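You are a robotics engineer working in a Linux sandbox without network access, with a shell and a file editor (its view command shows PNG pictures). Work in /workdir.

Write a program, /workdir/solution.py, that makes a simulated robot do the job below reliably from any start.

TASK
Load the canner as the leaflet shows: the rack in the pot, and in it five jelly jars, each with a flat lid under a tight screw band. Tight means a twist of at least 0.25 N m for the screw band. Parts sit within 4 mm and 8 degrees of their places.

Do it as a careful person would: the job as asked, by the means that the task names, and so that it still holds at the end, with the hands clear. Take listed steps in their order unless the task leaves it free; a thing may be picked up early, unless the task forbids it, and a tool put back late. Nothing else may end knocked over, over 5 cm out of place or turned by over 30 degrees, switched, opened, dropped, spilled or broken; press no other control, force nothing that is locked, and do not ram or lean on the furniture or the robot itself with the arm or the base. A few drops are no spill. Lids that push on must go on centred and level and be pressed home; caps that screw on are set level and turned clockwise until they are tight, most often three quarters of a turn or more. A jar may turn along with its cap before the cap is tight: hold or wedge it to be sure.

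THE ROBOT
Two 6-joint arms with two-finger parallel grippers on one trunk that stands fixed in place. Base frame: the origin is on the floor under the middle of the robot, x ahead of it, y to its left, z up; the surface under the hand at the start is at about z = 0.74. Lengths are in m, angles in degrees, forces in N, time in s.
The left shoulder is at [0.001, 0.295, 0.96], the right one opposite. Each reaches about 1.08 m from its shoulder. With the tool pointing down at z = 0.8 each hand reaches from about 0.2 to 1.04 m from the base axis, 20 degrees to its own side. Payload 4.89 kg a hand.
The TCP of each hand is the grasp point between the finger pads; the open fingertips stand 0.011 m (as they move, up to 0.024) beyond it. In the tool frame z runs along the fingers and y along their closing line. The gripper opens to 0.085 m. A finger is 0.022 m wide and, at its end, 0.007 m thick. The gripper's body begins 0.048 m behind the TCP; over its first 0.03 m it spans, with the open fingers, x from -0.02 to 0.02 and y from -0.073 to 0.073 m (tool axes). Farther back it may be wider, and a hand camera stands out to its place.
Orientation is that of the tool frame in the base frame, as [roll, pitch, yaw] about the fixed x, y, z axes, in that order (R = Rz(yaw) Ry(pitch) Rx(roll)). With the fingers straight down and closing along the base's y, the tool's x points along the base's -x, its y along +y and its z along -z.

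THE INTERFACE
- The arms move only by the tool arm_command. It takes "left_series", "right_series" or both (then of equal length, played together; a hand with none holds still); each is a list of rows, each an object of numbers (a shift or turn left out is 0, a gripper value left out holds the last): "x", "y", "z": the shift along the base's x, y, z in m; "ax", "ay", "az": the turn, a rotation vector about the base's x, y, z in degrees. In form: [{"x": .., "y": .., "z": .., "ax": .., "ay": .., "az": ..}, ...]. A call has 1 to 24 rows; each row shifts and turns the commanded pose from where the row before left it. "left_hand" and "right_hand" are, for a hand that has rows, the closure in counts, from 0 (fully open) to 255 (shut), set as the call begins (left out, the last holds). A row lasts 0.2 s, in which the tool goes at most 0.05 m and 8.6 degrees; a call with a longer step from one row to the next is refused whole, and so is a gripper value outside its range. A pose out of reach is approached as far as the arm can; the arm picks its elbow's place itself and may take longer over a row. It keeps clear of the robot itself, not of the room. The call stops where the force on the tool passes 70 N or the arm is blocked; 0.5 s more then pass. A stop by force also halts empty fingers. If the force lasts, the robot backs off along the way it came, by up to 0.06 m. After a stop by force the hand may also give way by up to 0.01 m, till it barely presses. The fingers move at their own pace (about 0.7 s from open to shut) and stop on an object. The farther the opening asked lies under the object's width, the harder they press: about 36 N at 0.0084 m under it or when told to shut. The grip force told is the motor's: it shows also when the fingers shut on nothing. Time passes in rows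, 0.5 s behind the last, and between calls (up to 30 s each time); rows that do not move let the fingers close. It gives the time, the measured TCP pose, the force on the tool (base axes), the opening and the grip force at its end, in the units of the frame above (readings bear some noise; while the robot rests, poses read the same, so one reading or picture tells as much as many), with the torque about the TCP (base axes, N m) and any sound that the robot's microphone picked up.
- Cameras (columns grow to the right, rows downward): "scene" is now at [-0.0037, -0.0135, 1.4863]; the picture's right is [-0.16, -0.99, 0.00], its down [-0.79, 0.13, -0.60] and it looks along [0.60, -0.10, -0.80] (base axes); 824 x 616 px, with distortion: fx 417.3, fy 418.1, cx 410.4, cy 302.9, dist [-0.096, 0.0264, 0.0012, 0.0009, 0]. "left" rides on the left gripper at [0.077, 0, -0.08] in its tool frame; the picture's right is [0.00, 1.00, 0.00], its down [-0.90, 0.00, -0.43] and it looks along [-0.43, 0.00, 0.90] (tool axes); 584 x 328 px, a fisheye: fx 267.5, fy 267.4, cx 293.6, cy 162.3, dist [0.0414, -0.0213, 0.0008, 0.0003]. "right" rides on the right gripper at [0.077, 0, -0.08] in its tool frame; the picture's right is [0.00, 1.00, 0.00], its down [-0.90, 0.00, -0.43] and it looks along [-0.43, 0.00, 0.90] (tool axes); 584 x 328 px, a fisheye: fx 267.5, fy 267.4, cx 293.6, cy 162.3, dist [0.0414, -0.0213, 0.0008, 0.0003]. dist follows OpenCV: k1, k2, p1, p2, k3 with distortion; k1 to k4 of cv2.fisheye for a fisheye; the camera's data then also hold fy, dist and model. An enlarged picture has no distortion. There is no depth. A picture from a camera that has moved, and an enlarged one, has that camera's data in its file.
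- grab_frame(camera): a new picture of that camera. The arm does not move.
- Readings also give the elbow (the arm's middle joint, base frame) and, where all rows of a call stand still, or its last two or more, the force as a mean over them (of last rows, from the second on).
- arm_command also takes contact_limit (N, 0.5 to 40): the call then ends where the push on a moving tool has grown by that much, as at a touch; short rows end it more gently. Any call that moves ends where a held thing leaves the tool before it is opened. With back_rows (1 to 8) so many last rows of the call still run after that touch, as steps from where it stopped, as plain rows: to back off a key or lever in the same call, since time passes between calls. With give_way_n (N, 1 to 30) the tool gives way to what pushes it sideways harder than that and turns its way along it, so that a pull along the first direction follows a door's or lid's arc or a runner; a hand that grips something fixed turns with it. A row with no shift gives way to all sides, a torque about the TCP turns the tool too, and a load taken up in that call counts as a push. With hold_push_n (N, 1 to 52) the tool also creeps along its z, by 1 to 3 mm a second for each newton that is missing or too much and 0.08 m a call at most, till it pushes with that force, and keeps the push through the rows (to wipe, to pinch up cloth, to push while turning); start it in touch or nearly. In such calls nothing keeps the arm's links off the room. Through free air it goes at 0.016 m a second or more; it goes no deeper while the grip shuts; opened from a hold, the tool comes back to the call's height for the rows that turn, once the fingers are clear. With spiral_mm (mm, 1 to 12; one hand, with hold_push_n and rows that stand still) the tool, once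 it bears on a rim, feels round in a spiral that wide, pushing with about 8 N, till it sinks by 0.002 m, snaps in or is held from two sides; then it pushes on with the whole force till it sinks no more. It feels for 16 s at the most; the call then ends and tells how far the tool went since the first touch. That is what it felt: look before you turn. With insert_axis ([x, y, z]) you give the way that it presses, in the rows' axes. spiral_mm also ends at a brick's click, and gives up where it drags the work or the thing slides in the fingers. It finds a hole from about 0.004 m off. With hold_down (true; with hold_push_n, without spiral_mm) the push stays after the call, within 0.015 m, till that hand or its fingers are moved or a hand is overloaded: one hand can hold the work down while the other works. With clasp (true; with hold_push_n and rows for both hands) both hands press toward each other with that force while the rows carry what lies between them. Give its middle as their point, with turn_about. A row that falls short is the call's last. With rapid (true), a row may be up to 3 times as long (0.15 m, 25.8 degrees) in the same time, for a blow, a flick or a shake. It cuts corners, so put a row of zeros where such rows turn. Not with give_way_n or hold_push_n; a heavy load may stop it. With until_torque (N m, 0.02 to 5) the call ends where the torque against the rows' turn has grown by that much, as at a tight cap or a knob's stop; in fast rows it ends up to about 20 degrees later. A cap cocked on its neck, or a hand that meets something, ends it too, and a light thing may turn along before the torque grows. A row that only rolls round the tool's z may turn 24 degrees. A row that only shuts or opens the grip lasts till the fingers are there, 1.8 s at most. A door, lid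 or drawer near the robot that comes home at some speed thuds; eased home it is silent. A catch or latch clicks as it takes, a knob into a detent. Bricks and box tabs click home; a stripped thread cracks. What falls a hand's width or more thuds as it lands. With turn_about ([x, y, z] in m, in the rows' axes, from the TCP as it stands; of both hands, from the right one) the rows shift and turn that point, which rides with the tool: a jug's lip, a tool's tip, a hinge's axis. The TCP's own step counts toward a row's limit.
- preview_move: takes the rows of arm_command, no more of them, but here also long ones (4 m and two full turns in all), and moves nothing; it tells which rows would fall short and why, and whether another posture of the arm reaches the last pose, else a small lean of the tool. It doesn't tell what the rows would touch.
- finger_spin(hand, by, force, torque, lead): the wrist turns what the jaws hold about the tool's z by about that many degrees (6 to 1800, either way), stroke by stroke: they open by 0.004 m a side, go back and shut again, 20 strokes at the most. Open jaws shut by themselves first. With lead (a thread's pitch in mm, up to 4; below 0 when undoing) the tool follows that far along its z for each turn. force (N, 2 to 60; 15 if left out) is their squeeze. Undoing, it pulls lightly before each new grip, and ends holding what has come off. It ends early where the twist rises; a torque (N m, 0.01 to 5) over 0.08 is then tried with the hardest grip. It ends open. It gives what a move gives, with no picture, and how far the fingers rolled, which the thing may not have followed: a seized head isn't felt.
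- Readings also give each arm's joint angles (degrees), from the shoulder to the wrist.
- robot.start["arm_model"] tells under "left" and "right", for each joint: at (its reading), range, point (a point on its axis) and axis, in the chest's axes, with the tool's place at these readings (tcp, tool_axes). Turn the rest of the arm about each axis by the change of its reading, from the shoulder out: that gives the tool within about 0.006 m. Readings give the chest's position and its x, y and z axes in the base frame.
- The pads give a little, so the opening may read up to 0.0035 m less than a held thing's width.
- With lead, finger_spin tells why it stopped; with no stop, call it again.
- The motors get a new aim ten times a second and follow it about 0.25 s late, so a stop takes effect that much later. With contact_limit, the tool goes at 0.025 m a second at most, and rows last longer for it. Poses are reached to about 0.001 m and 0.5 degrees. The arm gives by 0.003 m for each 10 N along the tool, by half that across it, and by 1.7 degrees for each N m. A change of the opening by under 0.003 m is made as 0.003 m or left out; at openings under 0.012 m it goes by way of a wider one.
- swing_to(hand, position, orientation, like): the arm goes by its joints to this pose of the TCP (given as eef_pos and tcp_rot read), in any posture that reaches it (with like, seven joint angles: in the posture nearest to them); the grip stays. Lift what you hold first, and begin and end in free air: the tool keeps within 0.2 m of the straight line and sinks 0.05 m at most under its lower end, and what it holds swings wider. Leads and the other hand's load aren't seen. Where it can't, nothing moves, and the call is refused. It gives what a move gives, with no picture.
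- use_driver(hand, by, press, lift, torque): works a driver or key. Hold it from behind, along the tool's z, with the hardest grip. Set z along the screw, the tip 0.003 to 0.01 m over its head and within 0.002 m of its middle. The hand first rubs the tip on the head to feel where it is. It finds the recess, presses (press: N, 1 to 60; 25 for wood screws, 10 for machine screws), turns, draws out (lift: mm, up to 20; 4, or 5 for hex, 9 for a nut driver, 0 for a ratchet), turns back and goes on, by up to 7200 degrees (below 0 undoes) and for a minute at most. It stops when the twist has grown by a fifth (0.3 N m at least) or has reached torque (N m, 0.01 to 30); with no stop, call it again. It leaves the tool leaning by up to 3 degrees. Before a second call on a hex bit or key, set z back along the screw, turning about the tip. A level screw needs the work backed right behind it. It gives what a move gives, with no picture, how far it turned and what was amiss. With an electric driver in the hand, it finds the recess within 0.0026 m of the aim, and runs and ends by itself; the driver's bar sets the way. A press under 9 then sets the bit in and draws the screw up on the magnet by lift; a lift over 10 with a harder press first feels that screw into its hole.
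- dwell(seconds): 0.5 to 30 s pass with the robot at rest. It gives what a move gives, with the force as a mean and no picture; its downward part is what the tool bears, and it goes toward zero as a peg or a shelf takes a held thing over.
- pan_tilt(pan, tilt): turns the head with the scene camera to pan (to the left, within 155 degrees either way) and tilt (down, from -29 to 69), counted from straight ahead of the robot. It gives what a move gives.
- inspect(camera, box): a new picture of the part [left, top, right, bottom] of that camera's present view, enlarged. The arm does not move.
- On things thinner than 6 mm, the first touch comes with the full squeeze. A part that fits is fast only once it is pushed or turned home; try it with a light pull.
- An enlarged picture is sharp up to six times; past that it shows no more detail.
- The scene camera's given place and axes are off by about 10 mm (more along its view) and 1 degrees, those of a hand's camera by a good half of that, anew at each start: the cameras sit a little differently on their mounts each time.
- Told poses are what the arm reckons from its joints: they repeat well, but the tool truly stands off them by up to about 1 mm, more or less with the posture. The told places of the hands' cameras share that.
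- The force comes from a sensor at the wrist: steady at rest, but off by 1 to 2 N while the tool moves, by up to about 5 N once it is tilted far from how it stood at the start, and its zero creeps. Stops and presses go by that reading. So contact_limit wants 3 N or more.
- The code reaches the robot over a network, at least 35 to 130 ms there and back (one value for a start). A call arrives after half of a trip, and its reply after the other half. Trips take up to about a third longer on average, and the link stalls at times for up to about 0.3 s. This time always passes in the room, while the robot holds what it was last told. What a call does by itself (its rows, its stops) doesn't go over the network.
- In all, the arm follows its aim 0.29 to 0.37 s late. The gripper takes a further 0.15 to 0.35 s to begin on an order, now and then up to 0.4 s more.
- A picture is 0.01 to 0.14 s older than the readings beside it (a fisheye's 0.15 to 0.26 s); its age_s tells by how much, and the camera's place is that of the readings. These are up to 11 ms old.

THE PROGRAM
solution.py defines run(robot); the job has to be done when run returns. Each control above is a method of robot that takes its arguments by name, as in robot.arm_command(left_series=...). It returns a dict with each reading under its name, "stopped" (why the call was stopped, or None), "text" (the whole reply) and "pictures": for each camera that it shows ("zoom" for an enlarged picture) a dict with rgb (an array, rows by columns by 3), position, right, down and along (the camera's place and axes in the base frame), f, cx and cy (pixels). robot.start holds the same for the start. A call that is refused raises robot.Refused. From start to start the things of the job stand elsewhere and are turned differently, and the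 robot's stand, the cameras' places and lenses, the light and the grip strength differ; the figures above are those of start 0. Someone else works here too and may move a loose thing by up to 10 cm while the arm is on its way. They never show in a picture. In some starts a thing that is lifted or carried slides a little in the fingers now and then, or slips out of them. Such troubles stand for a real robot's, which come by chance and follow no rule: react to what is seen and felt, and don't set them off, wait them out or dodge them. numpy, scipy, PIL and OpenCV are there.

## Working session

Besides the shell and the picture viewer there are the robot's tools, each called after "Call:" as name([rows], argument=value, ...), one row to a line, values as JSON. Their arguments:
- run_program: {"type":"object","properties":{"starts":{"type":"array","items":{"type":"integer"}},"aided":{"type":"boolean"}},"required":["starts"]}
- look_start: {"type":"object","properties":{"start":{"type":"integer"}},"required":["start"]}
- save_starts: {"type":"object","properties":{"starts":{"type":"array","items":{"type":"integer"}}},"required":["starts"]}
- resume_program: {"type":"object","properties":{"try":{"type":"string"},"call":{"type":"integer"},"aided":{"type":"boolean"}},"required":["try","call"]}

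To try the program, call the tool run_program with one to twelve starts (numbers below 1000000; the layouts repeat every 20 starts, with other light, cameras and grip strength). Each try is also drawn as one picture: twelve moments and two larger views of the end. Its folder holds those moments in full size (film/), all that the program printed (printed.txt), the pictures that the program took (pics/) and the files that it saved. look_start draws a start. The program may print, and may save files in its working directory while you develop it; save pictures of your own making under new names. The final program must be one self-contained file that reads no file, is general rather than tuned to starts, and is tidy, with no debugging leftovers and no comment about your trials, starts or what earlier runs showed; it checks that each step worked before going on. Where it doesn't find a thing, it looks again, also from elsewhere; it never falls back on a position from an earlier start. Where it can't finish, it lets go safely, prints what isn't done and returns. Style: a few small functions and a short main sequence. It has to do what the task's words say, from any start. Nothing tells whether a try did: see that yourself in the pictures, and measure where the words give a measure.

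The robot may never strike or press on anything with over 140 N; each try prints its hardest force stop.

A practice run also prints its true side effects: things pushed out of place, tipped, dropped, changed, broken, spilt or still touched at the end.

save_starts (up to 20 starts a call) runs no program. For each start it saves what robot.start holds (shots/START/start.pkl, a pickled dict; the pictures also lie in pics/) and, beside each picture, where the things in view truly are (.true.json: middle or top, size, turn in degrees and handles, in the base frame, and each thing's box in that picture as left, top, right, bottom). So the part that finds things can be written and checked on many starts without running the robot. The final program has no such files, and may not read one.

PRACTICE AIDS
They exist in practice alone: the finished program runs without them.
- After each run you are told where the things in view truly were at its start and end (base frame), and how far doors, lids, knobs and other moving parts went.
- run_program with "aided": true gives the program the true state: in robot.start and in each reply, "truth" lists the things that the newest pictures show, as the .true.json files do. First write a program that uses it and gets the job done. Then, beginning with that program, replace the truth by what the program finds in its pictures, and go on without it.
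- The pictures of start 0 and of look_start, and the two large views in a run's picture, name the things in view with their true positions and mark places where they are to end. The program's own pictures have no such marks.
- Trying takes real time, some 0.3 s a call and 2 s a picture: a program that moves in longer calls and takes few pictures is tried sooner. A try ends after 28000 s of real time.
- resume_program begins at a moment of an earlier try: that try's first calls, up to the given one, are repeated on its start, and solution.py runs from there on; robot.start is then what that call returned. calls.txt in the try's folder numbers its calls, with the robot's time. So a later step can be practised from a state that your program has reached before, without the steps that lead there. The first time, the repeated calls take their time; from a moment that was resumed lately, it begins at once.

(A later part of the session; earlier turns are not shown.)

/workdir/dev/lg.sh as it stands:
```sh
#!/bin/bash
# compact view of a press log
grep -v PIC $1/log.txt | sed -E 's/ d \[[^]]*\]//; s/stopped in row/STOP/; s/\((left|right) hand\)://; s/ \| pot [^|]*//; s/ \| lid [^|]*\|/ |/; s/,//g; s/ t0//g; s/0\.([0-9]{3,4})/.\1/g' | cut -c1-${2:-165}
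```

```bash
cd /workdir/runs; for s in 3 14 17; do echo == $s; grep -E "^  #|real time" 021_start$s/log.txt | grep -vE "plan|banded|height|twist [0-9]" | sed -E 's/^  # //; s/ +/ /g' | tr '\n' ';' | cut -c1-2600; echo; grep -E "height|twist [0-9]|TRUE" 021_start$s/log.txt | sed -E 's/.*(REL.*)/\1/; s/^   TRUE.*/-/; s/  # height/h/; s/  # twist (.{1,5}).*/t \1/' | tr '\n' ' ' | cut -c1-2200; echo; done
```

```text
== 3
rack off [ 0.0001 0.0008 -0.087 ] 1.5944829249138905;trouble place the jar slipped out;in hand [ 0.4 0.1 -0.6];left [0.5 0.5 0.2];placed [1.5 0.7 0. ];in hand [ 0.3 -0.3 0.3];left [1.3 0.9 0.4];placed [1.4 1. 0. ];in hand [ 0.1 -0.5 0.3];left [0. 0.6 0.4];placed [0. 0.9 0. ];in hand [-0.2 -0.3 0. ];left [0.2 0.5 0.4];placed [0.5 0.1 0. ];trouble place there is no room for the hand;in hand [-0.9 -0.6 -0.9];left [ 0.2 0.1 -0.4];placed [ 0.8 -0.2 0. ];in hand [ 0.2 -0.5 0.3];left [ 0. -0.1 1.3];placed [-0.5 0.2 0. ];in hand [-0.8 0.2 -0.3];left [-0.2 0.6 0.5];placed [0.3 0.3 0. ];in hand [ 0.2 -0.6 0.6];left [0.6 0.3 0.4];placed [0.6 0.5 0. ];in hand [ 0.5 -0.6 -0.3];left [-0. 0.4 0.2];placed [-0.6 0.3 0. ];in hand [-0.9 -0.4 0.3];left [-0.1 0.5 0.8];placed [0.4 0.7 0. ];in hand [ 0. -0.6 0.3];left [ 0.2 0.2 -0.5];placed [ 0.6 1.5 -7.5];in hand [ 0.4 -0.8 -0.3];left [-0.8 -0. -0.3];placed [-1.3 0.8 -7.5];in hand [-0.2 -0.7 0.9];left [ 0.6 -0.6 -0. ];placed [ 0.7 -0.4 -7.5];in hand [-0.4 -0.4 0. ];left [ 0.2 -0.6 -0.3];placed [ 0.3 -0.2 -7.5];in hand [-0.8 -0.1 0.9];left [ 0. -0. 0.1];placed [ 1.3 0.3 -7.5];rack off [ 0.0002 -0.0001 -0.087 ] 1.2319320023329396;real time 3290.8242700099945 cpu 17.943854774;

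     fit jar {'window': 0.006, 'free_height': True} [0.7183 0.0823 0.9261] sup 0.73 spot [] err(away,side,z) [0.6 0.4 0.1] tilt 0      fit jar {'window': 0.006, 'free_height': True} [0.6339 0.0486 0.9273] sup 0.72 spot [] err(away,side,z) [1.  0.1 0.3] tilt 1      fit jar {'window': 0.006, 'free_height': True} [ 0.6414 -0.0429  0.9269] sup 0.69 spot [] err(away,side,z) [-0.4 -0.9 -0.1] tilt 0      fit jar {'window': 0.006, 'free_height': True} [ 0.7292 -0.0658  0.927 ] sup 0.76 spot [1.8] err(away,side,z) [-0.8  0.1  0. ] tilt 0      fit jar {'window': 0.006, 'free_height': True} [0.7767 0.013  0.9257] sup 0.69 spot [] err(away,side,z) [-0.7  0.1 -0.3] tilt 0      fit lid {'window': 0.006, 'free_height': True} [0.72   0.0828 0.9083] sup 0.97 spot [] err(away,side,z) [-0.2 -0.1  0.3] tilt 0      fit lid {'window': 0.006, 'free_height': True} [0.634  0.0487 0.9074] sup 0.98 spot [] err(away,side,z) [-0.3  0.2 -0.6] tilt 0      fit lid {'window': 0.006, 'free_height': True} [ 0.6414 -0.0434  0.9099] sup 0.97 spot [] err(away,side,z) [-0.1 -0.6 -0.1] tilt 1      fit lid {'window': 0.006, 'free_height': True} [ 0.7305 -0.0647  0.9075] sup 0.97 spot [] err(away,side,z) [ 0.3 -0.5 -0.5] tilt 0      fit lid {'window': 0.006, 'free_height': True} [0.7774 0.0125 0.9091] sup 0.98 spot [] err(away,side,z) [ 0.2 -0.6  0.1] tilt 1      fit band {'window': 0.006, 'free_height': True} [0.7186 0.0819 0.9164] sup 0.89 spot [2.09] err(away,side,z) [ 0.2 -0.6  0.4] tilt 1      fit band {'window': 0.006, 'free_height': True} [0.6339 0.0469 0.9154] sup 0.93 spot [2.08] err(away,side,z) [28.3 88.4 74.4] tilt 0      fit band {'window': 0.006, 'free_height': True} [ 0.6398 -0.0438  0.916 ] sup 0.96 spot [1.95] err(away,side,z) [-0.8 -0.3 -0. ] tilt 0      fit band {'window': 0.006, 'free_height':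 True} [ 0.7298 -0.0655  0.9145] sup 0.96 spot [1.97] err(away,side,z) [-0.5  0.2  0.5] tilt 0      fit band {'window': 0.006, 'free_height': True} [0.7775 0.0119 0.916 ] sup 0.95 spot [1.68] err(away,side,z) [-0.5  0.1  1. ] tilt 0 h 5.4 t 0 REL 30 h 1.7 t 0.36 REL -105 h 5.2 t 0 - h 1.8 t 0.37 - h 5.3 t 0 REL -133 h 1.7 t 0 REL 93 h 0.2 t 0.42 REL 90 h 5.8 t 0 REL 28 h 2.2 t 0.35 REL -109 h 5.

== 14
rack off [ 0.0003 0.0003 -0.087 ] 0.3025157896312436;in hand [1.1 0.3 0.6];left [ 0.5 -0.5 0.5];placed [ 0.3 -1. 0. ];in hand [1.2 0.4 0.6];left [ 0.1 -0.1 0.1];placed [0.5 0.6 0. ];in hand [0.9 0.8 0.3];left [-0.1 -0.9 -0.1];placed [-0.5 -0.4 0. ];in hand [0.2 1.3 0. ];left [-0.3 0.7 0.3];placed [-0.7 0.2 0. ];in hand [ 0.1 -0.6 0.6];left [0.6 0.4 0.4];placed [0.4 0.1 0. ];in hand [0.3 1.2 0.9];left [ 0.3 0. -0.1];placed [0. 0.1 0. ];in hand [-1. -0.4 0. ];left [ 0. -0.3 0.2];placed [ 0. -0.1 0. ];in hand [-0.6 1.3 0.9];left [ 0.2 -0.4 1.1];placed [-0.6 -3.3 0. ];in hand [-0.9 1.6 0. ];left [-0. 0.7 0.6];placed [0.1 0.4 0. ];in hand [ 0.4 1.2 -0. ];left [ 1.2 0.5 -0.2];placed [-0.3 0.5 0. ];in hand [-0.2 0.2 -0. ];left [-0.1 0.1 -0.4];placed [-0.5 -0.4 0. ];in hand [0.1 0.8 0.6];left [ 0.2 0. -0.2];placed [-0.1 -0.2 -7.5];in hand [-0.4 1.1 0.6];left [ 0.6 -0.4 -0.1];placed [ 0.9 -0.5 -7.5];in hand [-0.5 1.1 0.9];left [ 0.1 -0.8 -0.7];placed [ 0.5 -0.4 -7.5];in hand [0.1 1.4 0. ];left [ 0.7 -0.1 -0.2];placed [ 1.6 -0.1 -7.5];in hand [ 4.1 -5.1 0.9];left [-0.2 0.3 -0.1];placed [ 0.5 0.3 -7.5];trouble tighten a band does not take the twist;trouble tighten_again a band does not take the twist;trouble tighten_again a band does not take the twist;trouble tighten_again a band does not take the twist;trouble tighten_again a band does not take the twist;trouble tighten a band does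 not take the twist;trouble tighten_again a band does not take the twist;trouble tighten_again a band does not take the twist;trouble tighten_again a band does not take the twist;trouble tighten_again a band does not take the twist;trouble tighten a band does not take the twist;trouble tighten_again a band does not take the twist;trouble tighten a band does not take the twist;trouble tighten_again a band does not take the twist;trouble tighten_again a band does not take the twist;trouble tighten_again a band does not take the twist;trouble tighten_again a band does not take the twist;trouble tighten a band does not take the twist;trouble tighten_again a band does not take the twist;trouble tighten_again a band does not take the twist;trouble tighten_again a band does not take the twist;trouble tighten_again a band does not take the twist;rack off [-0.0036 0.0006 -0.087 ] -2.8540568190385613;rack off [-0.0024 0.0009 -0.087 ] -2.308775624349394;rack off [-0.0022 0.0012 -0.087 ] -2.684725748902892;rack off [-0.0022 0.0013 -0.087 ] -2.147743852692912;trouble centre_rack the rack does not stay in the middle of the pot;rack off [-0.0015 0.0007 -0.087 ] -1.7249103269795825;real time 16546.7964

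     fit jar {'window': 0.006, 'free_height': True} [ 0.6718 -0.0681  0.9276] sup 0.71 spot [] err(away,side,z) [-0.8  0.1  0.6] tilt 0      fit jar {'window': 0.006, 'free_height': True} [0.6153 0.0031 0.9272] sup 0.70 spot [] err(away,side,z) [-0.4  1.2  0.2] tilt 1      fit jar {'window': 0.006, 'free_height': True} [ 0.5295 -0.0282  0.927 ] sup 0.79 spot [] err(away,side,z) [-0.   0.9 -0. ] tilt 1      fit jar {'window': 0.006, 'free_height': True} [ 0.5324 -0.1186  0.9272] sup 0.69 spot [] err(away,side,z) [1.1 0.9 0.2] tilt 0      fit jar {'window': 0.006, 'free_height': True} [ 0.6199 -0.1445  0.927 ] sup 0.63 spot [2.06] err(away,side,z) [-0.5  0.2 -0. ] tilt 0      fit lid {'window': 0.006, 'free_height': True} [ 0.6719 -0.0689  0.9101] sup 1.00 spot [] err(away,side,z) [-0.1  1.1  0.1] tilt 0      fit lid {'window': 0.006, 'free_height': True} [0.6134 0.0016 0.9085] sup 0.99 spot [] err(away,side,z) [1.  1.4 0.5] tilt 1      fit lid {'window': 0.006, 'free_height': True} [ 0.5279 -0.0279  0.9098] sup 1.00 spot [] err(away,side,z) [ 0.6  1.3 -0.2] tilt 0      fit lid {'window': 0.006, 'free_height': True} [ 0.5285 -0.0272  0.9085] sup 1.00 spot [] err(away,side,z) [0.3 0.9 0.5] tilt 0      fit lid {'window': 0.006, 'free_height': True} [ 0.5312 -0.1199  0.9087] sup 1.00 spot [] err(away,side,z) [ 0.6  0.9 -0.3] tilt 1      fit lid {'window': 0.006, 'free_height': True} [ 0.6191 -0.1462  0.9091] sup 0.99 spot [] err(away,side,z) [ 1.9  0.9 -0.9] tilt 1      fit band {'window': 0.006, 'free_height': True} [ 0.6716 -0.07    0.916 ] sup 0.91 spot [1.62] err(away,side,z) [284.8  -7.2 160. ] tilt 0      fit band {'window': 0.006, 'free_height': True} [0.6152 0.0025 0.9157] sup 0.89 spot [1.79] err(away,side,z) [ 1.3  0.7 -0.3] tilt 0      fit band {'window': 0.006, 'free_height':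 True} [ 0.5279 -0.028   0.916 ] sup 0.94 spot [1.7] err(away,side,z) [-0.4  0.9 -0. ] tilt 0      fit band {'window': 0.006, 'free_height': True} [ 0.5321 -0.1196  0.9155] sup 0.94 spot [1.5] err(away,side,z) [0.6 1.3 0.5] tilt 0      fit band {'window': 0.006, 'free_height': True} [ 0.6243 -0.1513  0.9159] sup 0.92 spot [1.02] err(away,side,z) [-0.4  0.6  0.9] tilt 0 h 5.1 t 0 REL -

== 17
rack off [ 0.0006 0.0012 -0.087 ] 0.17881358860196883;in hand [ 0.6 -0.3 -1.2];left [ 0.7 -0.1 -1. ];placed [ 0.8 -0.2 0. ];in hand [-0. -0.7 -0. ];left [0.3 0.3 0.2];placed [0.7 0.2 0. ];in hand [ 0.2 0.8 -0. ];left [0.1 0.2 0.2];placed [0.5 0.6 0. ];in hand [-0.5 0.8 0.3];left [ 0.3 -0.1 0.1];placed [ 0.1 -0.2 0. ];in hand [-0.2 -1. -0.3];left [ 0.1 0.5 -0.6];placed [0.1 0.4 0. ];in hand [-1.2 0.8 0.9];left [ 0.4 0.3 -1.4];placed [0.1 0.4 0. ];in hand [-1. -0.5 0.3];left [-0.5 0.1 -5.3];placed [-0.4 0.3 0. ];in hand [ 0.3 -0.9 0. ];left [ 0. -0.3 -1.4];placed [-0.5 -0.1 0. ];in hand [-0.1 0.4 0.6];left [ 0.4 0.4 -1.3];placed [-0.4 0.3 0. ];in hand [-0.4 0.2 -0.3];left [ 0.1 -0.2 -0.9];placed [-0.1 -0.5 0. ];in hand [ 1.3 0.5 -1.5];left [ 0.7 -0.2 -1.1];placed [-0.4 -0.1 -7.5];in hand [ 0.1 0.6 -1.2];left [-0. -0.1 -0.9];placed [ 0.5 1.9 -7.5];in hand [-1.1 1. -0.9];left [ 0.2 0.2 -1.7];placed [ 0.4 0.9 -7.5];in hand [0.6 0.8 0. ];left [ 0.3 0. -3.4];placed [-0.4 -0.7 -7.5];in hand [-0.3 0.4 1.2];left [ 0.2 -0.4 0.4];placed [ 0.8 -0.8 -7.5];trouble tighten a band does not take the twist;trouble tighten_again a band does not take the twist;trouble tighten_again a band does not take the twist;trouble tighten_again a band does not take the twist;trouble tighten_again a band does not take the twist;trouble tighten a band does not take the twist;trouble tighten_again a band does not take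 the twist;trouble tighten_again a band does not take the twist;trouble tighten_again a band does not take the twist;trouble tighten_again a band does not take the twist;trouble tighten a band does not take the twist;trouble tighten a band does not take the twist;trouble tighten_again a band does not take the twist;trouble tighten_again a band does not take the twist;trouble tighten a band does not take the twist;trouble tighten_again a band does not take the twist;trouble tighten_again a band does not take the twist;trouble tighten_again a band does not take the twist;trouble tighten_again a band does not take the twist;rack off [-0.0043 -0.0006 -0.087 ] -1.151384090105509;rack off [-0.001 0.0001 -0.087 ] -0.4575167688134911;real time 15875.436336755753 cpu 30.285895068;

     fit jar {'window': 0.006, 'free_height': True} [ 0.8856 -0.0767  0.9263] sup 0.83 spot [2.07] err(away,side,z) [ 0.5 -0.2 -0.7] tilt 0      fit jar {'window': 0.006, 'free_height': True} [0.842  0.004  0.9268] sup 0.78 spot [] err(away,side,z) [-0.   0.  -0.2] tilt 1      fit jar {'window': 0.006, 'free_height': True} [ 0.7513 -0.0091  0.9264] sup 0.70 spot [] err(away,side,z) [-0.5  0.8  0.4] tilt 0      fit jar {'window': 0.006, 'free_height': True} [ 0.737  -0.0991  0.9273] sup 0.76 spot [] err(away,side,z) [0.8 1.7 0.3] tilt 1      fit jar {'window': 0.006, 'free_height': True} [ 0.819  -0.1426  0.9267] sup 0.80 spot [] err(away,side,z) [ 0.6  0.9 -0.3] tilt 0      fit lid {'window': 0.006, 'free_height': True} [ 0.8833 -0.0757  0.9099] sup 1.00 spot [] err(away,side,z) [ 0.3  1.3 -0.1] tilt 0      fit lid {'window': 0.006, 'free_height': True} [0.8419 0.005  0.9089] sup 1.00 spot [] err(away,side,z) [ 0.7  0.8 -0.1] tilt 0      fit lid {'window': 0.006, 'free_height': True} [ 0.7517 -0.0095  0.9077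] sup 1.00 spot [] err(away,side,z) [ 1.1  0.9 -0.3] tilt 0      fit lid {'window': 0.006, 'free_height': True} [ 0.7371 -0.0992  0.9088] sup 1.00 spot [] err(away,side,z) [0.6 0.5 0.8] tilt 1      fit lid {'window': 0.006, 'free_height': True} [ 0.8186 -0.141   0.9083] sup 1.00 spot [] err(away,side,z) [ 1.8  0.8 -0.7] tilt 1      fit band {'window': 0.006, 'free_height': True} [ 0.8849 -0.0765  0.9149] sup 0.91 spot [1.58] err(away,side,z) [291.1  -5.2 158.9] tilt 0      fit band {'window': 0.006, 'free_height': True} [0.8428 0.0058 0.9137] sup 0.90 spot [2.01] err(away,side,z) [ 0.6  0.6 -0.3] tilt 1      fit band {'window': 0.006, 'free_height': True} [ 0.7507 -0.0083  0.9143] sup 0.93 spot [1.81] err(away,side,z) [ 1.4  0.6 -0.7] tilt 0      fit band {'window': 0.006, 'free_height': True} [ 0.7383 -0.0983  0.9153] sup 0.95 spot [1.77] err(away,side,z) [-0.7  0.3  0.3] tilt 0      fit band {'window': 0.006, 'free_height': True} [ 0.8192 -0.1413  0.9171] sup 0.88 spot [1.4] err(away,side,z) [-1.  -0.4  0.1] tilt 0 h 5.7 t 0 REL 41 h 1.9 t 0 REL -94 h 0.4 t 0 REL -94 h 0.7 t 0 REL -94 h 0.7 t 0 REL -95 h 0.5 t 0 REL -95 h 0.5 t 0 REL -95 h 0.5 t 0 REL -95 h
```

```bash
cd /workdir/runs; for s in 3 14 17; do echo == $s; grep -E "^  # (height|twist [0-9]|trouble tigh|banded)|TRUE" 021_start$s/log.txt | sed -E 's/.*(REL.*)/\1/; s/^   TRUE.*/-/; s/  # height/h/; s/  # twist (.{1,4}).*/t\1/; s/  # banded \[(....).*/|b\1/; s/  # trouble.*/TR\n/' | tr '\n' ' ' | sed 's/TR /TR\n/g; s/REL /R/g' | cut -c1-260 | awk 'NR<3 || NR%5==1'; done; n=$(grep -n "# height" 021_start17/log.txt | head -1 | cut -d: -f1); ../dev/lg.sh 021_start17 200 > /tmp/l17; n=$(grep -n "# height" /tmp/l17 | head -1 | cut -d: -f1); sed -n "$((n-3)),$((n+42))p" /tmp/l17
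```

```text
== 3
|b0.85 |b0.84 |b0.86 |b0.85 |b0.87 |b0.84 h 5.4 t0 R30 h 1.7 t0.36 R-105 |b0.84 h 5.2 t0 - h 1.8 t0.37 - |b0.86 h 5.3 t0 R-133 h 1.7 t0 R93 |b0.87 h 0.2 t0.42 R90 |b0.94 h 5.8 t0 R28 h 2.2 t0.35 R-109 |b0.95 h 5.7 t0 R140 h 3.1 t0 R4 |b0.94 h 0.5 t0.35 R1 
== 14
|b0.96 |b0.94 |b0.96 |b0.96 |b0.97 |b0.94 h 5.1 t0 R-29 h 1.8 t0 R-170 |b0.95 h 0.4 t0 R-171 h 0.2 t0 R-172 TR
 |b0.93 h 0.2 t0 R-173 h 0.1 t0 R-168 |b0.91 h 0.2 t0 R-170 h 0.1 t0 R-171 TR
 |b0.94 h 5.0 t0 R-120 h 1.4 t0 R105 |b0.95 h -0.2 t0 R105 h -0.3 t0 R104 TR
 |b0.95 h 5.1 t0 - h 1.3 t0 - |b0.94 h -0.1 t0 - h -0.4 t0.02 - TR
 |b0.95 h -0.2 t0 R80 h -0.1 t0 R80 |b0.87 h -0.2 t0 R80 h 0.0 t0 R80 TR
 |b0.91 h -0.3 t0 R-168 h -0.1 t0 R-167 |b0.92 h 0.0 t0 R-168 h -0.4 t0 R-168 TR
== 17
|b0.95 |b0.88 |b0.89 |b0.90 |b0.94 |b0.93 h 5.7 t0 R41 h 1.9 t0 R-94 |b0.97 h 0.4 t0 R-94 h 0.7 t0 R-94 TR
 |b0.96 h 0.7 t0 R-95 h 0.5 t0 R-95 |b0.95 h 0.5 t0 R-95 h 0.5 t0 R-95 TR
 |b0.90 h 5.7 t0 R119 h 2.5 t0 R-14 |b0.94 h 0.5 t0 R-16 h 0.4 t0 R-16 TR
 |b0.88 h 5.8 t0 - h 2.3 t0 - |b0.92 h 0.8 t0 - h 1.0 t0 - TR
 |b0.89 h 0.8 t0 R-52 h 1.0 t0 R-52 |b0.93 h 0.5 t0 R-52 h 0.6 t0 R-52 TR
  # banded [.934]
 287  437.8 l 3 {'hand': 133} [.8412 .0064 .8703] [180.0 -0.3 -39.1] F [0.1 -0.7 0.7] T [0.1 0.01 0.01] w .0403 0.0   
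 288  439.2 l 5 {'contact_limit': 4} [.8412 .0061 .864] [180.0 -0.2 -39.1] F [0.0 -0.6 1.5] T [0.08 0.03 0.01] w .0403 0.7 STOP 4  the force on the tool changed by as much as was asked; the commanded 
  # height 5.7
 289  440.3 l 2  [.841 .0061 .8637] [179.9 -0.2 -39.1] F [0.7 -0.4 12.2] T [0.13 -0.02 0.0] w .0413 0.8   
 290  441.2 l 1  [.8406 .0059 .8635] [-179.9 -0.3 -39.1] F [1.8 -0.6 15.5] T [0.14 -0.07 0.01] w .0415 1.9   
 291  445.2 l 16  [.8406 .006 .8598] [179.9 0.2 1.1] F [-0.1 -0.7 15.6] T [0.07 -0.02 0.05] w .042 2.1   
 292  446.1 l 1  [.8406 .0058 .8602] [179.9 0.1 1.0] F [-0.5 -1.1 5.9] T [0.14 0.02 0.0] w .0408 0.5   
 293  447.0 l 1  [.8406 .0057 .8602] [-180.0 0.2 1.0] F [-0.3 -1.0 2.9] T [0.14 -0.02 0.0] w .0408 0.5   
 294  448.1 l 2  [.8404 .0057 .8721] [179.9 0.2 1.0] F [0.2 -0.5 -0.3] T [0.07 0.03 0.0] w .0403 0.0   
 295  451.8 l 15  [.841 .0059 .8719] [180.0 0.0 -39.0] F [-0.1 -0.3 0.2] T [0.04 -0.02 0.0] w .0403 0.1   
  # twist 0
   TRUE jar [.841 .006 .793] y-94 | band [.841 .006 0.83] y-53| rack [.807 -.065 .814] y-99 REL 41
 297  453.0 l 2 {'hand': 133} [.8411 .007 .8701] [-180.0 0.0 -39.2] F [0.0 -1.0 0.5] T [0.13 0.0 -0.01] w .0403 0.0   
 298  454.5 l 4 {'contact_limit': 4} [.8409 .0059 .8602] [-180.0 0.0 -39.2] F [0.2 -0.6 1.6] T [0.07 0.07 0.01] w .0408 0.5 STOP 4  the force on the tool changed by as much as was asked; the commanded
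  # height 1.9
 299  455.4 l 1  [.8409 .0059 .8599] [-180.0 0.1 -39.2] F [0.4 -0.4 12.8] T [0.17 -0.01 0.01] w .0413 1.4   
 300  456.3 l 1  [.8406 .006 .8598] [-180.0 -0.2 -39.2] F [2.9 -2.6 14.8] T [0.13 -0.03 0.02] w .0415 2.5   
 301  459.1 l 10  [.8404 .0057 .8583] [-179.9 0.1 129.9] F [-0.6 -1.6 17.3] T [-0.03 0.14 0.12] w .042 3.1   
 302  460.6 l 3  [.8398 .0053 .8565] [180.0 0.0 129.8] F [4.0 -3.7 46.2] T [0.07 -0.14 0.02] w .0485 14.7   
 303  462.7 l 2  [.8389 .0069 .8351] [-179.3 -1.1 129.8] F [7.9 -2.3 22.9] T [0.08 -0.22 -0.02] w .0881 4.6   
 304  463.8 l 2  [.8376 .0074 .8345] [-179.1 -1.2 129.8] F [4.1 -1.1 7.3] T [0.06 -0.03 0.01] w .0864 3.6   
 305  464.7 l 1  [.8376 .007 .8382] [-179.2 -0.9 129.9] F [1.6 -0.3 8.0] T [0.03 0.01 -0.01] w .0816 4.7   
 306  465.6 l 1  [.8379 .0071 .843] [-179.3 -0.9 129.9] F [0.5 -0.1 10.5] T [0.08 -0.03 0.0] w .0751 6.6   
 307  466.4 l 1  [.838 .0069 .8493] [-179.4 -0.5 129.8] F [-2.8 1.5 15.5] T [-0.01 0.05 -0.02] w .0643 8.7   
 308  467.6 l 1  [.8389 .0066 .8565] [-179.6 -0.2 129.8] F [-2.8 0.6 14.6] T [0.04 0.06 0.0] w .0456 3.6   
 309  468.5 l 2  [.8391 .0064 .8645] [179.9 -0.6 129.8] F [0.2 -0.2 0.3] T [0.02 0.04 0.0] w .0437 0.0 STOP 2  the held thing left the tool; the commanded pose is now the measured o  
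 310  469.6 l 2  [.8389 .0064 .8722] [180.0 -0.6 129.8] F [-0.1 -0.6 -0.1] T [0.1 -0.01 0.0] w .0408 0.0   
 311  472.1 l 9  [.8387 .0068 .8721] [-179.9 0.5 -39.3] F [0.3 -0.7 0.0] T [0.1 0.05 0.01] w .0408 0.1   
  # twist 0
   TRUE jar [.841 .005 .793] y-148 | band [.841 .005 .828] y118| rack [.807 -.065 .814] y-99 REL -94
 313  473.5 l 3  [.8387 .0067 .9255] [-179.9 0.5 -39.3] F [-0.3 -0.8 -0.2] T [0.12 -0.05 -0.03] w .0408 0.1   
 314  474.6 l 2  [.8425 .0059 .9242] [179.9 0.1 -39.3] F [0.0 -0.7 0.1] T [0.11 0.0 -0.01] w .0408 0.0   
     fit lid  [.8406 .0049 .834 ] sup 0.98 spot [1.4] err(awaysidez) [1.1 0.9 0. ] tilt 0
  # banded [.9707]
 316  476.1 l 3 {'hand': 133} [.8403 .004 .871] [179.9 0.1 -39.3] F [0.0 -0.6 0.4] T [0.09 0.0 0.02] w .0408 0.1   
 317  477.7 l 5 {'contact_limit': 4} [.8411 .005 .8587] [179.9 0.1 -39.3] F [-0.2 -0.7 1.3] T [0.11 -0.01 0.02] w .0408 0.1 STOP 5  the force on the tool changed by as much as was asked; the commanded
  # height 0.4
 318  478.8 l 2  [.8411 .005 .8584] [179.9 0.1 -39.3] F [0.4 -0.2 12.1] T [0.12 -0.07 0.02] w .0415 1.4   
 319  479.7 l 1  [.8407 .0048 .8582] [180.0 -0.1 -39.3] F [1.5 -0.5 15.5] T [0.13 -0.1 0.02] w .042 1.9   
 320  481.0 l 3  [.8407 .0048 .8582] [180.0 0.0 -95.1] F [-0.2 -0.6 17.2] T [0.11 0.02 0.12] w .0425 3.2   
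 321  483.8 l 3  [.8393 .0053 .849] [179.2 0.1 -95.1] F [3.4 -2.7 31.7] T [0.13 -0.13 0.01] w .0677 14.4   
 322  485.5 l 2  [.8393 .0058 .8571] [179.2 0.0 -95.2] F [-0.9 0.0 25.9] T [0.14 0.17 -0.02] w .0461 6.7   
 323  487.3 l 2  [.8408 .0059 .8594] [179.8 -0.1 -95.2] F [1.4 -1.0 9.3] T [0.11 -0.29 0.0] w .0365 2.0   
 324  488.6 l 1  [.8413 .0059 .859] [179.7 -0.1 -95.2] F [-0.6 -0.3 0.8] T [0.04 -0.03 -0.01] w .0413 0.1 STOP 1  the held thing left the tool; the commanded pose is now the measured o  
 325  489.7 l 2  [.8415 .0056 .8721] [-179.8 -0.1 -95.2] F [0.1 -0.5 -0.5] T [0.07 0.03 -0.02] w .0413 0.0   
```

```bash
cd /workdir/dev; for f in e2 e3 g1 g2 g3 g4 g5 h3; do echo "=== $f"; grep -vE "^\s*$" $f.py | head -42 | cut -c1-170; done | head -230
```

```text
=== e2
def run(robot):
    L,Rr=Arm(robot,'left'),Arm(robot,'right')
    st=robot.start
    rk=things(st,'jar rack')[0];pt=things(st,'canner pot')[0]
    rack=np.array(rk['centre']);pot=np.array(pt['centre'])
    at(L,up(rack,0.93),0,grip=counts(0.06)); shot(L,'knob',[130,0,456,326])
    at(L,up(rack,0.877)); L.grip(255)
    L.go(up(rack,0.99),rest=3); r=shot(L,'rackheld',[130,0,456,326]); show(r,rack,0.05)
    turn=(pt['yaw']-rk['yaw']+36)%72-36
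    at(L,up(pot,0.99),turn); r=shot(L,'rackover',[100,0,486,326]); show(r,pot,0.05)
    at(L,up(pot,0.90))
    L.go(up(pot,0.87),step=0.004,contact_limit=5,tag='touch',rest=0); r=shot(L,'rackin'); show(r,pot,0.05)
    L.grip(counts(0.06)); L.go(up(pot,1.0),rest=1); r=shot(L,'rackdone',[100,0,486,326]); show(r,pot,0.05)
    rk=things(r,'jar rack')[0]
    L.go([0.55,0.3,1.0])
    a=rk['yaw']+90+72*np.arange(5); a=(a+180)%360-180
    a=a[np.argmin(abs(a+144))]; seat=np.array(rk['centre'])+0.078*np.array([math.cos(math.radians(a)),math.sin(math.radians(a)),0])
    psi=(a+360)%360-180
    P('seat',seat,psi)
    jar=np.array(things(st,'jelly jar')[2]['centre'])
    at(Rr,up(jar,0.88),0); shot(Rr,'jarpre',[200,80,390,270])
    at(Rr,up(jar,0.803)); Rr.grip(counts(0.05)); Rr.go(up(jar,0.93),rest=3); r=shot(Rr,'jarheld',[190,130,390,328]); show(r,jar,0.03)
    at(Rr,up(seat,0.93),psi); r=shot(Rr,'jarover',[130,0,456,326]); show(r,seat,0.03)
    at(Rr,up(seat,0.852)); Rr.go(up(seat,0.81),step=0.004,contact_limit=5,tag='touch'); r=shot(Rr,'jarin'); show(r,seat,0.09)
    Rr.grip(counts(0.068)); Rr.go(up(seat,0.91),rest=1); r=shot(Rr,'jardone',[200,80,390,270]); show(r,seat,0.09)
    jar=np.array(near(r,'jelly jar',seat[:2])['centre']);top=near(r,'jelly jar',seat[:2])['foot_top_z'][1]
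    lid=np.array(things(st,'flat lid')[3]['centre'])
    at(Rr,up(lid,0.91),0); at(Rr,up(lid,0.82),grip=counts(0.062)); shot(Rr,'lidpre',[200,80,390,270])
    at(Rr,up(lid,0.763+0.017)); Rr.grip(counts(0.049)); Rr.go(up(lid,0.91),rest=1); r=shot(Rr,'lidheld',[190,130,390,328]); show(r,lid,0.03)
    at(Rr,up(jar,0.91),psi); r=shot(Rr,'lidover',[190,100,390,328]); show(r,jar,0.03)
    at(Rr,up(jar,top+0.025));Rr.go(up(jar,top+0.012),step=0.002,contact_limit=4,tag='touch'); r=shot(Rr,'lidin',[190,130,390,328]); show(r,jar,0.03)
    Rr.grip(counts(0.062)); Rr.go(up(jar,0.91),rest=1); r=shot(Rr,'liddone',[200,80,390,270]); show(r,jar,0.09)
    band=np.array(things(st,'screw band')[1]['centre'])
    Rr.go([0.5,-0.45,1.0],0)
    at(L,up(band,0.9),0);at(L,up(band,0.81),grip=counts(0.072)); shot(L,'bandpre',[200,80,390,270])
    at(L,up(band,0.763)); L.grip(counts(0.052)); L.go(up(band,0.91),rest=1); r=shot(L,'bandheld',[190,130,390,328]); show(r,band,0.03)
    at(L,up(jar,0.91),psi+40); r=shot(L,'bandover',[190,100,390,328]); show(r,jar,0.03)
    at(L,up(jar,top+0.03));L.go(up(jar,top),step=0.002,contact_limit=5,tag='touch'); r=shot(L,'bandin',[190,130,390,328]); show(r,jar,0.03)
=== e3
def F(L): return np.array(L.g('mean force') or L.g('force'))
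def run(robot):
    L=Arm(robot,'left'); c=L.p
    L.cmd([{'z':0.02}],grip=counts(0.046))
    for w,f,psi in [(0.046,52,90),(0.046,64,40),(0.040,64,130)]:
        c=np.array(state(L,L.p)['and']['centre'])
        level(L,c,0.866,psi,grip=counts(w))
        L.cmd([{'z':-0.002}]*8,contact_limit=5,tag='touch')
        for k in range(5):
            f0=F(L)
            if abs(f0[2]-f)<2 and np.hypot(*f0[:2])<2: break
            L.cmd([vec(np.array([f0[0]*0.00015,f0[1]*0.00015,-min(f-f0[2],35)*0.0003])/3)]*3+[{}]*2,tag='press')
        for k in range(3):
            L.cmd([{'az':-5}]*2,tag='turn'); state(L,c)
        L.cmd([{'z':0.005}]*4,tag='up');L.cmd([{'z':0.005}]*3,tag='up')
    state(L,c)
=== g1
from cam0 import *
from mont import mont
from scipy import ndimage as ndi
for run,c,yaw in [('004_start0',(0.636,0.226),-86),('004_start3',(0.679,0.312),3),('004_start14',(0.733,0.272),-37)]:
    S=ld(run,'rackz')
    ims=[];obs=[]
    for s in S:
        cam=Cam(s['pic'])
        im,g=cam.ortho(c,0.752,0.14,0.0005)
        ims.append(im[:,:,::-1].copy())
    if run=='004_start0': mont(ims,4,480)
=== g2
from cam0 import *
from mont import mont
from scipy import ndimage as ndi
np.set_printoptions(precision=4,suppress=True,linewidth=150)
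def dots(cam,c,z):
    res=0.0005
    im,g=cam.ortho(c,z,0.13,res)
    L=np.log(im[...,:2].astype('float32').mean(2)+8)
    d=cv2.GaussianBlur(L,(0,0),7)-cv2.GaussianBlur(L,(0,0),2.5)
    m=(d==ndi.maximum_filter(d,13))&(d>0.18)
    iy,ix=np.nonzero(m);k=(iy>1)&(ix>1)&(iy<len(g)-2)&(ix<len(g)-2);iy,ix=iy[k],ix[k]
    dx=(d[iy,ix+1]-d[iy,ix-1])/(2*(2*d[iy,ix]-d[iy,ix+1]-d[iy,ix-1]));dy=(d[iy+1,ix]-d[iy-1,ix])/(2*(2*d[iy,ix]-d[iy+1,ix]-d[iy-1,ix]))
    P=np.c_[c[0]+g[ix]+dx*res,c[1]+g[iy]+dy*res,np.full(len(ix),z)]
    return P[np.hypot(*(P[:,:2]-c).T)<0.112]
if __name__=='__main__':
  for run,c,yaw in [('004_start0',(0.636,0.226),-86),('004_start3',(0.679,0.312),3),('004_start14',(0.733,0.272),-37)]:
    S=ld(run,'rackz');c=np.array(c);obs=[]
    a=np.radians(yaw);Rz=np.array([[np.cos(a),-np.sin(a)],[np.sin(a),np.cos(a)]])
    for s in S:
        cam=Cam(s['pic']);P=dots(cam,c,0.752);q=(P[:,:2]-c)@Rz
        best=max(((abs(np.exp(2j*np.pi*q/p).mean(0)).sum(),p) for p in np.arange(0.011,0.015,0.00002)))
        p=best[1];ph=np.angle(np.exp(2j*np.pi*q/p).mean(0))/2/np.pi*p
        # centre of the disc from its colour
        im,g=cam.ortho(c,0.752,0.14,0.001);f=im.astype(float);m=ndi.binary_opening(ndi.binary_fill_holes((f[...,0]-f[...,2])/(f.sum(2)+1)<0.12),iterations=25)
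        cy,cx=ndi.center_of_mass(m);cc=(np.array([cx,cy])*0.001-0.14)@Rz
        print(len(P),best,ph,cc,((cc-ph)/p))
        ph=ph+p*np.round((cc-ph)/p)
        idx=np.round((q-ph)/p);ok=np.abs((q-ph)/p-idx).max(1)<0.2
        obs.append((s['pic'],cam.project(P[ok]),idx[ok]))
    print('idx range',obs[0][2].min(0),obs[0][2].max(0))
    def res(x):
        a=x[8];R=np.array([[np.cos(a),-np.sin(a)],[np.sin(a),np.cos(a)]])
        return np.concatenate([(Cam(pic,x[:6]).project(np.c_[x[6:8]+idx*x[10]@R.T,np.full(len(idx),x[9])])-uv).ravel() for pic,uv,idx in obs]+[x[:3]*10,[(x[9]-0.752)*1000
    r=least_squares(res,np.r_[np.zeros(6),c,a,0.752,0.013],loss='soft_l1',f_scale=0.5,x_scale=0.01)
    x=r.x;print(run,x[:3],np.degrees(x[3:6]),x[6:8]-c,np.degrees(x[8]),x[9:],'rms',np.median(np.abs(r.fun)))
    k=0
    for pic,uv,idx in obs:
        e=r.fun[k:k+2*len(uv)].reshape(-1,2);k+=2*len(uv);print('   ',np.median(e,0),np.median(np.abs(e-np.median(e,0))))
    pickle.dump(x,open(f'/tmp/cal_{run}.pkl','wb'))
=== g3
from cam0 import *
from mont import mont
from scipy import ndimage as ndi
from scipy.optimize import minimize
np.set_printoptions(precision=4,suppress=True,linewidth=150)
for run in ['004_start0','004_start14']:
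    x=pickle.load(open(f'/tmp/cal_{run}.pkl','rb'));S=ld(run,'rackz');cams=[Cam(s['pic'],x[:6]) for s in S]
    c=x[6:8];yaw=x[8]
    def samp(cam,P,G):
        uv=cam.project(P).astype('float32').reshape(-1,1,2);return cv2.remap(G,uv[...,0],uv[...,1],cv2.INTER_LINEAR).reshape(P.shape[:-1])
    Gs=[np.log(cam.rgb.astype('float32').mean(2)+5) for cam in cams]
    t=np.linspace(0,2*np.pi,120,endpoint=False)
    def ring(R,r,z,a0):
        a=yaw+np.pi/2+a0+np.arange(5)*2*np.pi/5
        C=c+R*np.c_[np.cos(a),np.sin(a)]
        P=C[:,None]+r*np.c_[np.cos(t),np.sin(t)][None]
        return np.dstack([P,np.full(P.shape[:2],z)])
    def sc(p):
        R,r,z,a0=p;s=0
        for cam,G in zip(cams,Gs):
            m=samp(cam,ring(R,r,z,a0),G);s+=np.clip(2*m-samp(cam,ring(R,r-0.0022,z,a0),G)-samp(cam,ring(R,r+0.0022,z,a0),G),-0.2,0.2).mean()
        return -s
    best=min((sc([R,r,z,0]),R,r,z) for R in np.arange(0.072,0.084,0.001) for r in np.arange(0.030,0.036,0.001) for z in np.arange(0.77,0.795,0.002))
    x0=np.array([*best[1:],0]);r=minimize(sc,x0,method='Nelder-Mead',options=dict(initial_simplex=np.vstack([x0,x0+np.diag([.001,.001,.001,.01])]),xatol=1e-5,fatol=1e-6))
    print(run,best,r.x,r.fun)
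    ims=[]
    for cam in cams:
        im=cam.rgb[:,:,::-1].copy();im=cv2.resize(im,None,fx=3,fy=3,interpolation=cv2.INTER_CUBIC)
        def dr(P,col):
            for u in cam.project(P).reshape(-1,2): cv2.circle(im,tuple(np.round(u*3+1).astype(int)),1,col,-1)
        dr(ring(*r.x)[:,::4],(0,0,255))
        cir=lambda r,z:np.c_[c+r*np.c_[np.cos(t),np.sin(t)],np.full(len(t),z)]
        dr(cir(0.118,0.752),(0,255,0));dr(cir(0.015,0.88)[::4],(0,255,255));dr(cir(0.015,0.86)[::4],(255,255,0))
        ims.append(im[330:1330,380:1380])
    if run=='004_start0': mont(ims[:2],2,900)
=== g4
from cam0 import *
from mont import mont
import json
ims=[]
for s in [13,11,12,14,3,8,18,0]:
    st=pickle.load(open(f'/workdir/shots/{s}/start.pkl','rb'))
    T=json.load(open(f'/workdir/shots/{s}/pics/000_scene.true.json'))['things']
    pot=[t for t in T if t['name']=='canner pot'][0]['centre']
    cam=Cam(st['pictures']['scene'])
    c=np.array([pot[0]+0.2,pot[1]-0.2])
    im,g=cam.ortho(c,0.74,0.5,0.002)
    im=im.copy()
    f=lambda x,y:(int((x-c[0]+0.5)/0.002),int((y-c[1]+0.5)/0.002))
    for r in (0.127,0.17): cv2.circle(im,f(*pot[:2]),int(r/0.002),(0,255,0),1)
    for t in T:
        if t['name']=='flat lid': cv2.circle(im,f(*t['centre'][:2]),13,(0,0,255),1)
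    ims.append(np.rot90(im[::-1],1)[:,::-1][:,::-1,::-1].copy())
mont(ims,4,500)
=== g5
from cam0 import *
from mont import mont
ims=[]
for s in [4,5,15]:
    st=pickle.load(open(f'/workdir/shots/{s}/start.pkl','rb'))
    cam=Cam(st['pictures']['scene'])
    im,g=cam.ortho(np.array([0.75,-0.05]),0.756,0.7,0.002)
    im=np.rot90(im[::-1],1)[150:520].copy()
    L=np.log(im.astype('float32')+10)
    ims.append(im[...,::-1])
    for w,k,o in [((-1,1,0),250,200),((-1,1.5,-0.5),300,128),]:
        ims.append(cv2.cvtColor(np.clip(L@np.array(w,'float32')*k+o,0,255).astype('uint8'),cv2.COLOR_GRAY2BGR))
mont(ims,3,660)
=== h3
def state(L,c):
    r=L.robot.grab_frame(camera='scene'); 
    T={t['name'][-3:]:t for t in r['truth'] if np.hypot(*(np.array(t['centre'][:2])-c[:2]))<0.085}
    P('    ',' | '.join('%s %s y%s t%s'%(n,t['centre'],t['yaw'],t['tilt']) for n,t in T.items() if n!='lid'),'REL',(T['and']['yaw']-T['jar']['yaw']-94)%360-360)
    return T
def vec(v,k=('x','y','z')): return dict(zip(k,map(float,v)))
def roll(L,d,n): return [vec(L.R[:,2]*d,('ax','ay','az'))]*n
def level(L,c,z,psi,grip=None):
    L.sync(); L.cmd([vec(Rot.from_matrix(tool_rot(L.psi)@L.R.T).as_rotvec(degrees=True)/3,('ax','ay','az'))]*3,tag='level'); L.go(up(c,z),psi,0,grip=grip)
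```

```bash
cd /workdir/runs; cat > ../dev/l7.py <<'E'
import re,sys
for run in sys.argv[1:]:
    print('==',run); out=[];n=0;on=False
    for line in open(f'/workdir/runs/{run}/log.txt'):
        if '# height' in line or 'contact_limit' in line and '016' in run: on=True; out=[]
        m=re.match(r'\s*(\d+)\s+([\d.]+) ([lr]) (\d+) (\{.*\})? ?\[([^]]*)\] d \[[^]]*\] \[([^]]*)\] F \[([^]]*)\] T \[([^]]*)\] w ([\d.]+) ([\d.]+)',line)
        if m and on:
            F=[float(x) for x in m[8].split(',')];T=[float(x) for x in m[9].split(',')];p=[float(x) for x in m[6].split(',')]
            if F[2]>10: out.append('%s%s F%.0f w%.1f g%.0f z%.1f%s'%(m[3],m[4],F[2],float(m[10])*1000,float(m[11]),(p[2]-0.8583)*1000,' T%.2f'%T[2] if abs(T[2])>0.07 else ''))
        if ('# twist' in line or 'TRUE' in line and '016' in run) and out:
            if len(out)>3 and n<7: print(' | '.join(out[1:9])); n+=1
            out=[]
E
python3 ../dev/l7.py 021_start3 021_start14 021_start17 016_start0
```

```text
== 021_start3
l1 F15 w41.3 g2 z1.2 | l9 F17 w41.6 g4 z-0.4 T0.08 | l3 F51 w45.6 g14 z-1.8 | l1 F63 w46.4 g22 z-2.1 | l4 F63 w46.4 g21 z-2.1 T0.37
l1 F18 w40.0 g3 z1.8 | l10 F18 w40.0 g3 z0.0 T0.13 | l3 F56 w43.5 g15 z-0.9 | l1 F61 w44.5 g17 z-1.2 | l4 F62 w44.0 g17 z-1.2 T0.37
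l1 F15 w41.6 g2 z1.2 | l9 F14 w46.4 g3 z-1.4 | l4 F42 w62.7 g22 z-7.9 | l2 F14 w88.0 g5 z-32.9
l1 F16 w44.0 g2 z-0.9 | l2 F17 w38.7 g3 z0.1 T0.09 | l3 F50 w52.0 g23 z-3.6 | l1 F59 w45.6 g19 z-1.7 | l1 F63 w43.5 g18 z-1.2 | l4 F64 w43.5 g18 z-1.2 T0.44 | l4 F17 w39.7 g3 z0.0
r11 F16 w41.3 g3 z0.2 | r3 F58 w41.3 g14 z-0.2 | r1 F60 w42.9 g16 z-0.6 | r1 F64 w43.5 g17 z-0.7 | r4 F62 w43.5 g18 z-0.8 T0.35 | r4 F12 w36.0 g1 z1.1
r1 F18 w39.7 g3 z0.3 | r4 F21 w40.0 g4 z0.2 T0.14 | r3 F46 w56.0 g21 z-4.3 | r2 F63 w49.3 g22 z-2.0 | r4 F64 w49.3 g22 z-2.3 T0.37
== 021_start14
l1 F16 w43.2 g4 z0.9 | l10 F18 w38.5 g3 z-0.1 T0.13 | l3 F43 w59.8 g23 z-8.1 | l1 F10 w68.0 g4 z-22.1 | l1 F12 w51.8 g9 z-17.1
l1 F16 w40.3 g2 z-0.1 | l3 F17 w40.7 g3 z-0.1 T0.14 | l3 F50 w49.0 g20 z-4.4 | l1 F10 w72.0 g6 z-26.0 | l1 F12 w56.5 g9 z-19.7 | l1 F10 w49.7 g6 z-15.2
l1 F16 w41.8 g2 z-0.3 | l2 F13 w40.7 g0 z-0.2 | l4 F52 w50.0 g22 z-4.6 | l1 F51 w58.0 g25 z-8.6 | l1 F11 w58.7 g8 z-21.9 | l1 F13 w50.4 g9 z-16.2
l1 F18 w42.1 g3 z-0.6 | l2 F18 w39.6 g3 z-0.6 | l3 F56 w42.5 g15 z-2.0 | l1 F12 w52.9 g10 z-17.2
l1 F17 w38.2 g3 z-0.1 | l2 F20 w38.5 g4 z-0.2 T0.12 | l3 F40 w61.6 g22 z-8.3
l1 F15 w41.0 g2 z-0.2 | l2 F18 w41.8 g3 z-0.3 T0.09 | l3 F24 w58.7 g13 z-16.3 | l1 F11 w41.0 g0 z-9.3
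l1 F18 w38.5 g3 z0.0 | l3 F18 w38.5 g2 z0.0 T0.13 | l3 F43 w60.1 g23 z-8.1 | l3 F17 w40.0 g4 z-0.8
== 021_start17
l1 F15 w41.5 g2 z1.5 | l10 F17 w42.0 g3 z0.0 T0.12 | l3 F46 w48.5 g15 z-1.8 | l2 F23 w88.1 g5 z-23.2 | l1 F10 w75.1 g7 z-15.3 | l1 F16 w64.3 g9 z-9.0 | l1 F15 w45.6 g4 z-1.8
l1 F16 w42.0 g2 z-0.1 | l3 F17 w42.5 g3 z-0.1 T0.12 | l3 F32 w67.7 g14 z-9.3 | l2 F26 w46.1 g7 z-1.2
l1 F17 w42.5 g2 z0.0 | l5 F18 w42.7 g4 z-0.1 T0.13 | l3 F53 w37.9 g16 z0.3 | l1 F19 w88.1 g5 z-24.1 | l1 F12 w72.5 g8 z-12.9 | l1 F22 w47.5 g7 z-2.1
l1 F14 w42.0 g3 z0.2 | l5 F16 w42.5 g3 z0.0 T0.10 | l3 F51 w37.7 g14 z0.4 | l1 F21 w87.6 g4 z-24.6 | l1 F10 w76.8 g5 z-15.3 | l1 F14 w66.0 g6 z-9.2 | l1 F18 w43.2 g4 z-0.7
l1 F15 w42.0 g2 z0.0 | l4 F17 w42.5 g2 z0.0 T0.12 | l3 F50 w37.7 g14 z0.4 | l1 F21 w87.6 g5 z-23.9 | l1 F12 w68.4 g6 z-10.5 | l1 F18 w46.1 g5 z-1.7
l1 F15 w42.5 g2 z0.1 | l4 F16 w42.5 g3 z0.0 T0.11 | l3 F36 w61.7 g15 z-7.0 | l2 F27 w88.1 g3 z-25.5 | l1 F13 w70.3 g8 z-12.3 | l1 F20 w46.8 g6 z-2.2
l1 F15 w42.5 g2 z0.0 | l4 F17 w42.7 g2 z0.0 T0.13 | l3 F10 w86.9 g5 z-22.3 | l1 F23 w49.7 g9 z-2.7
== 016_start0
```

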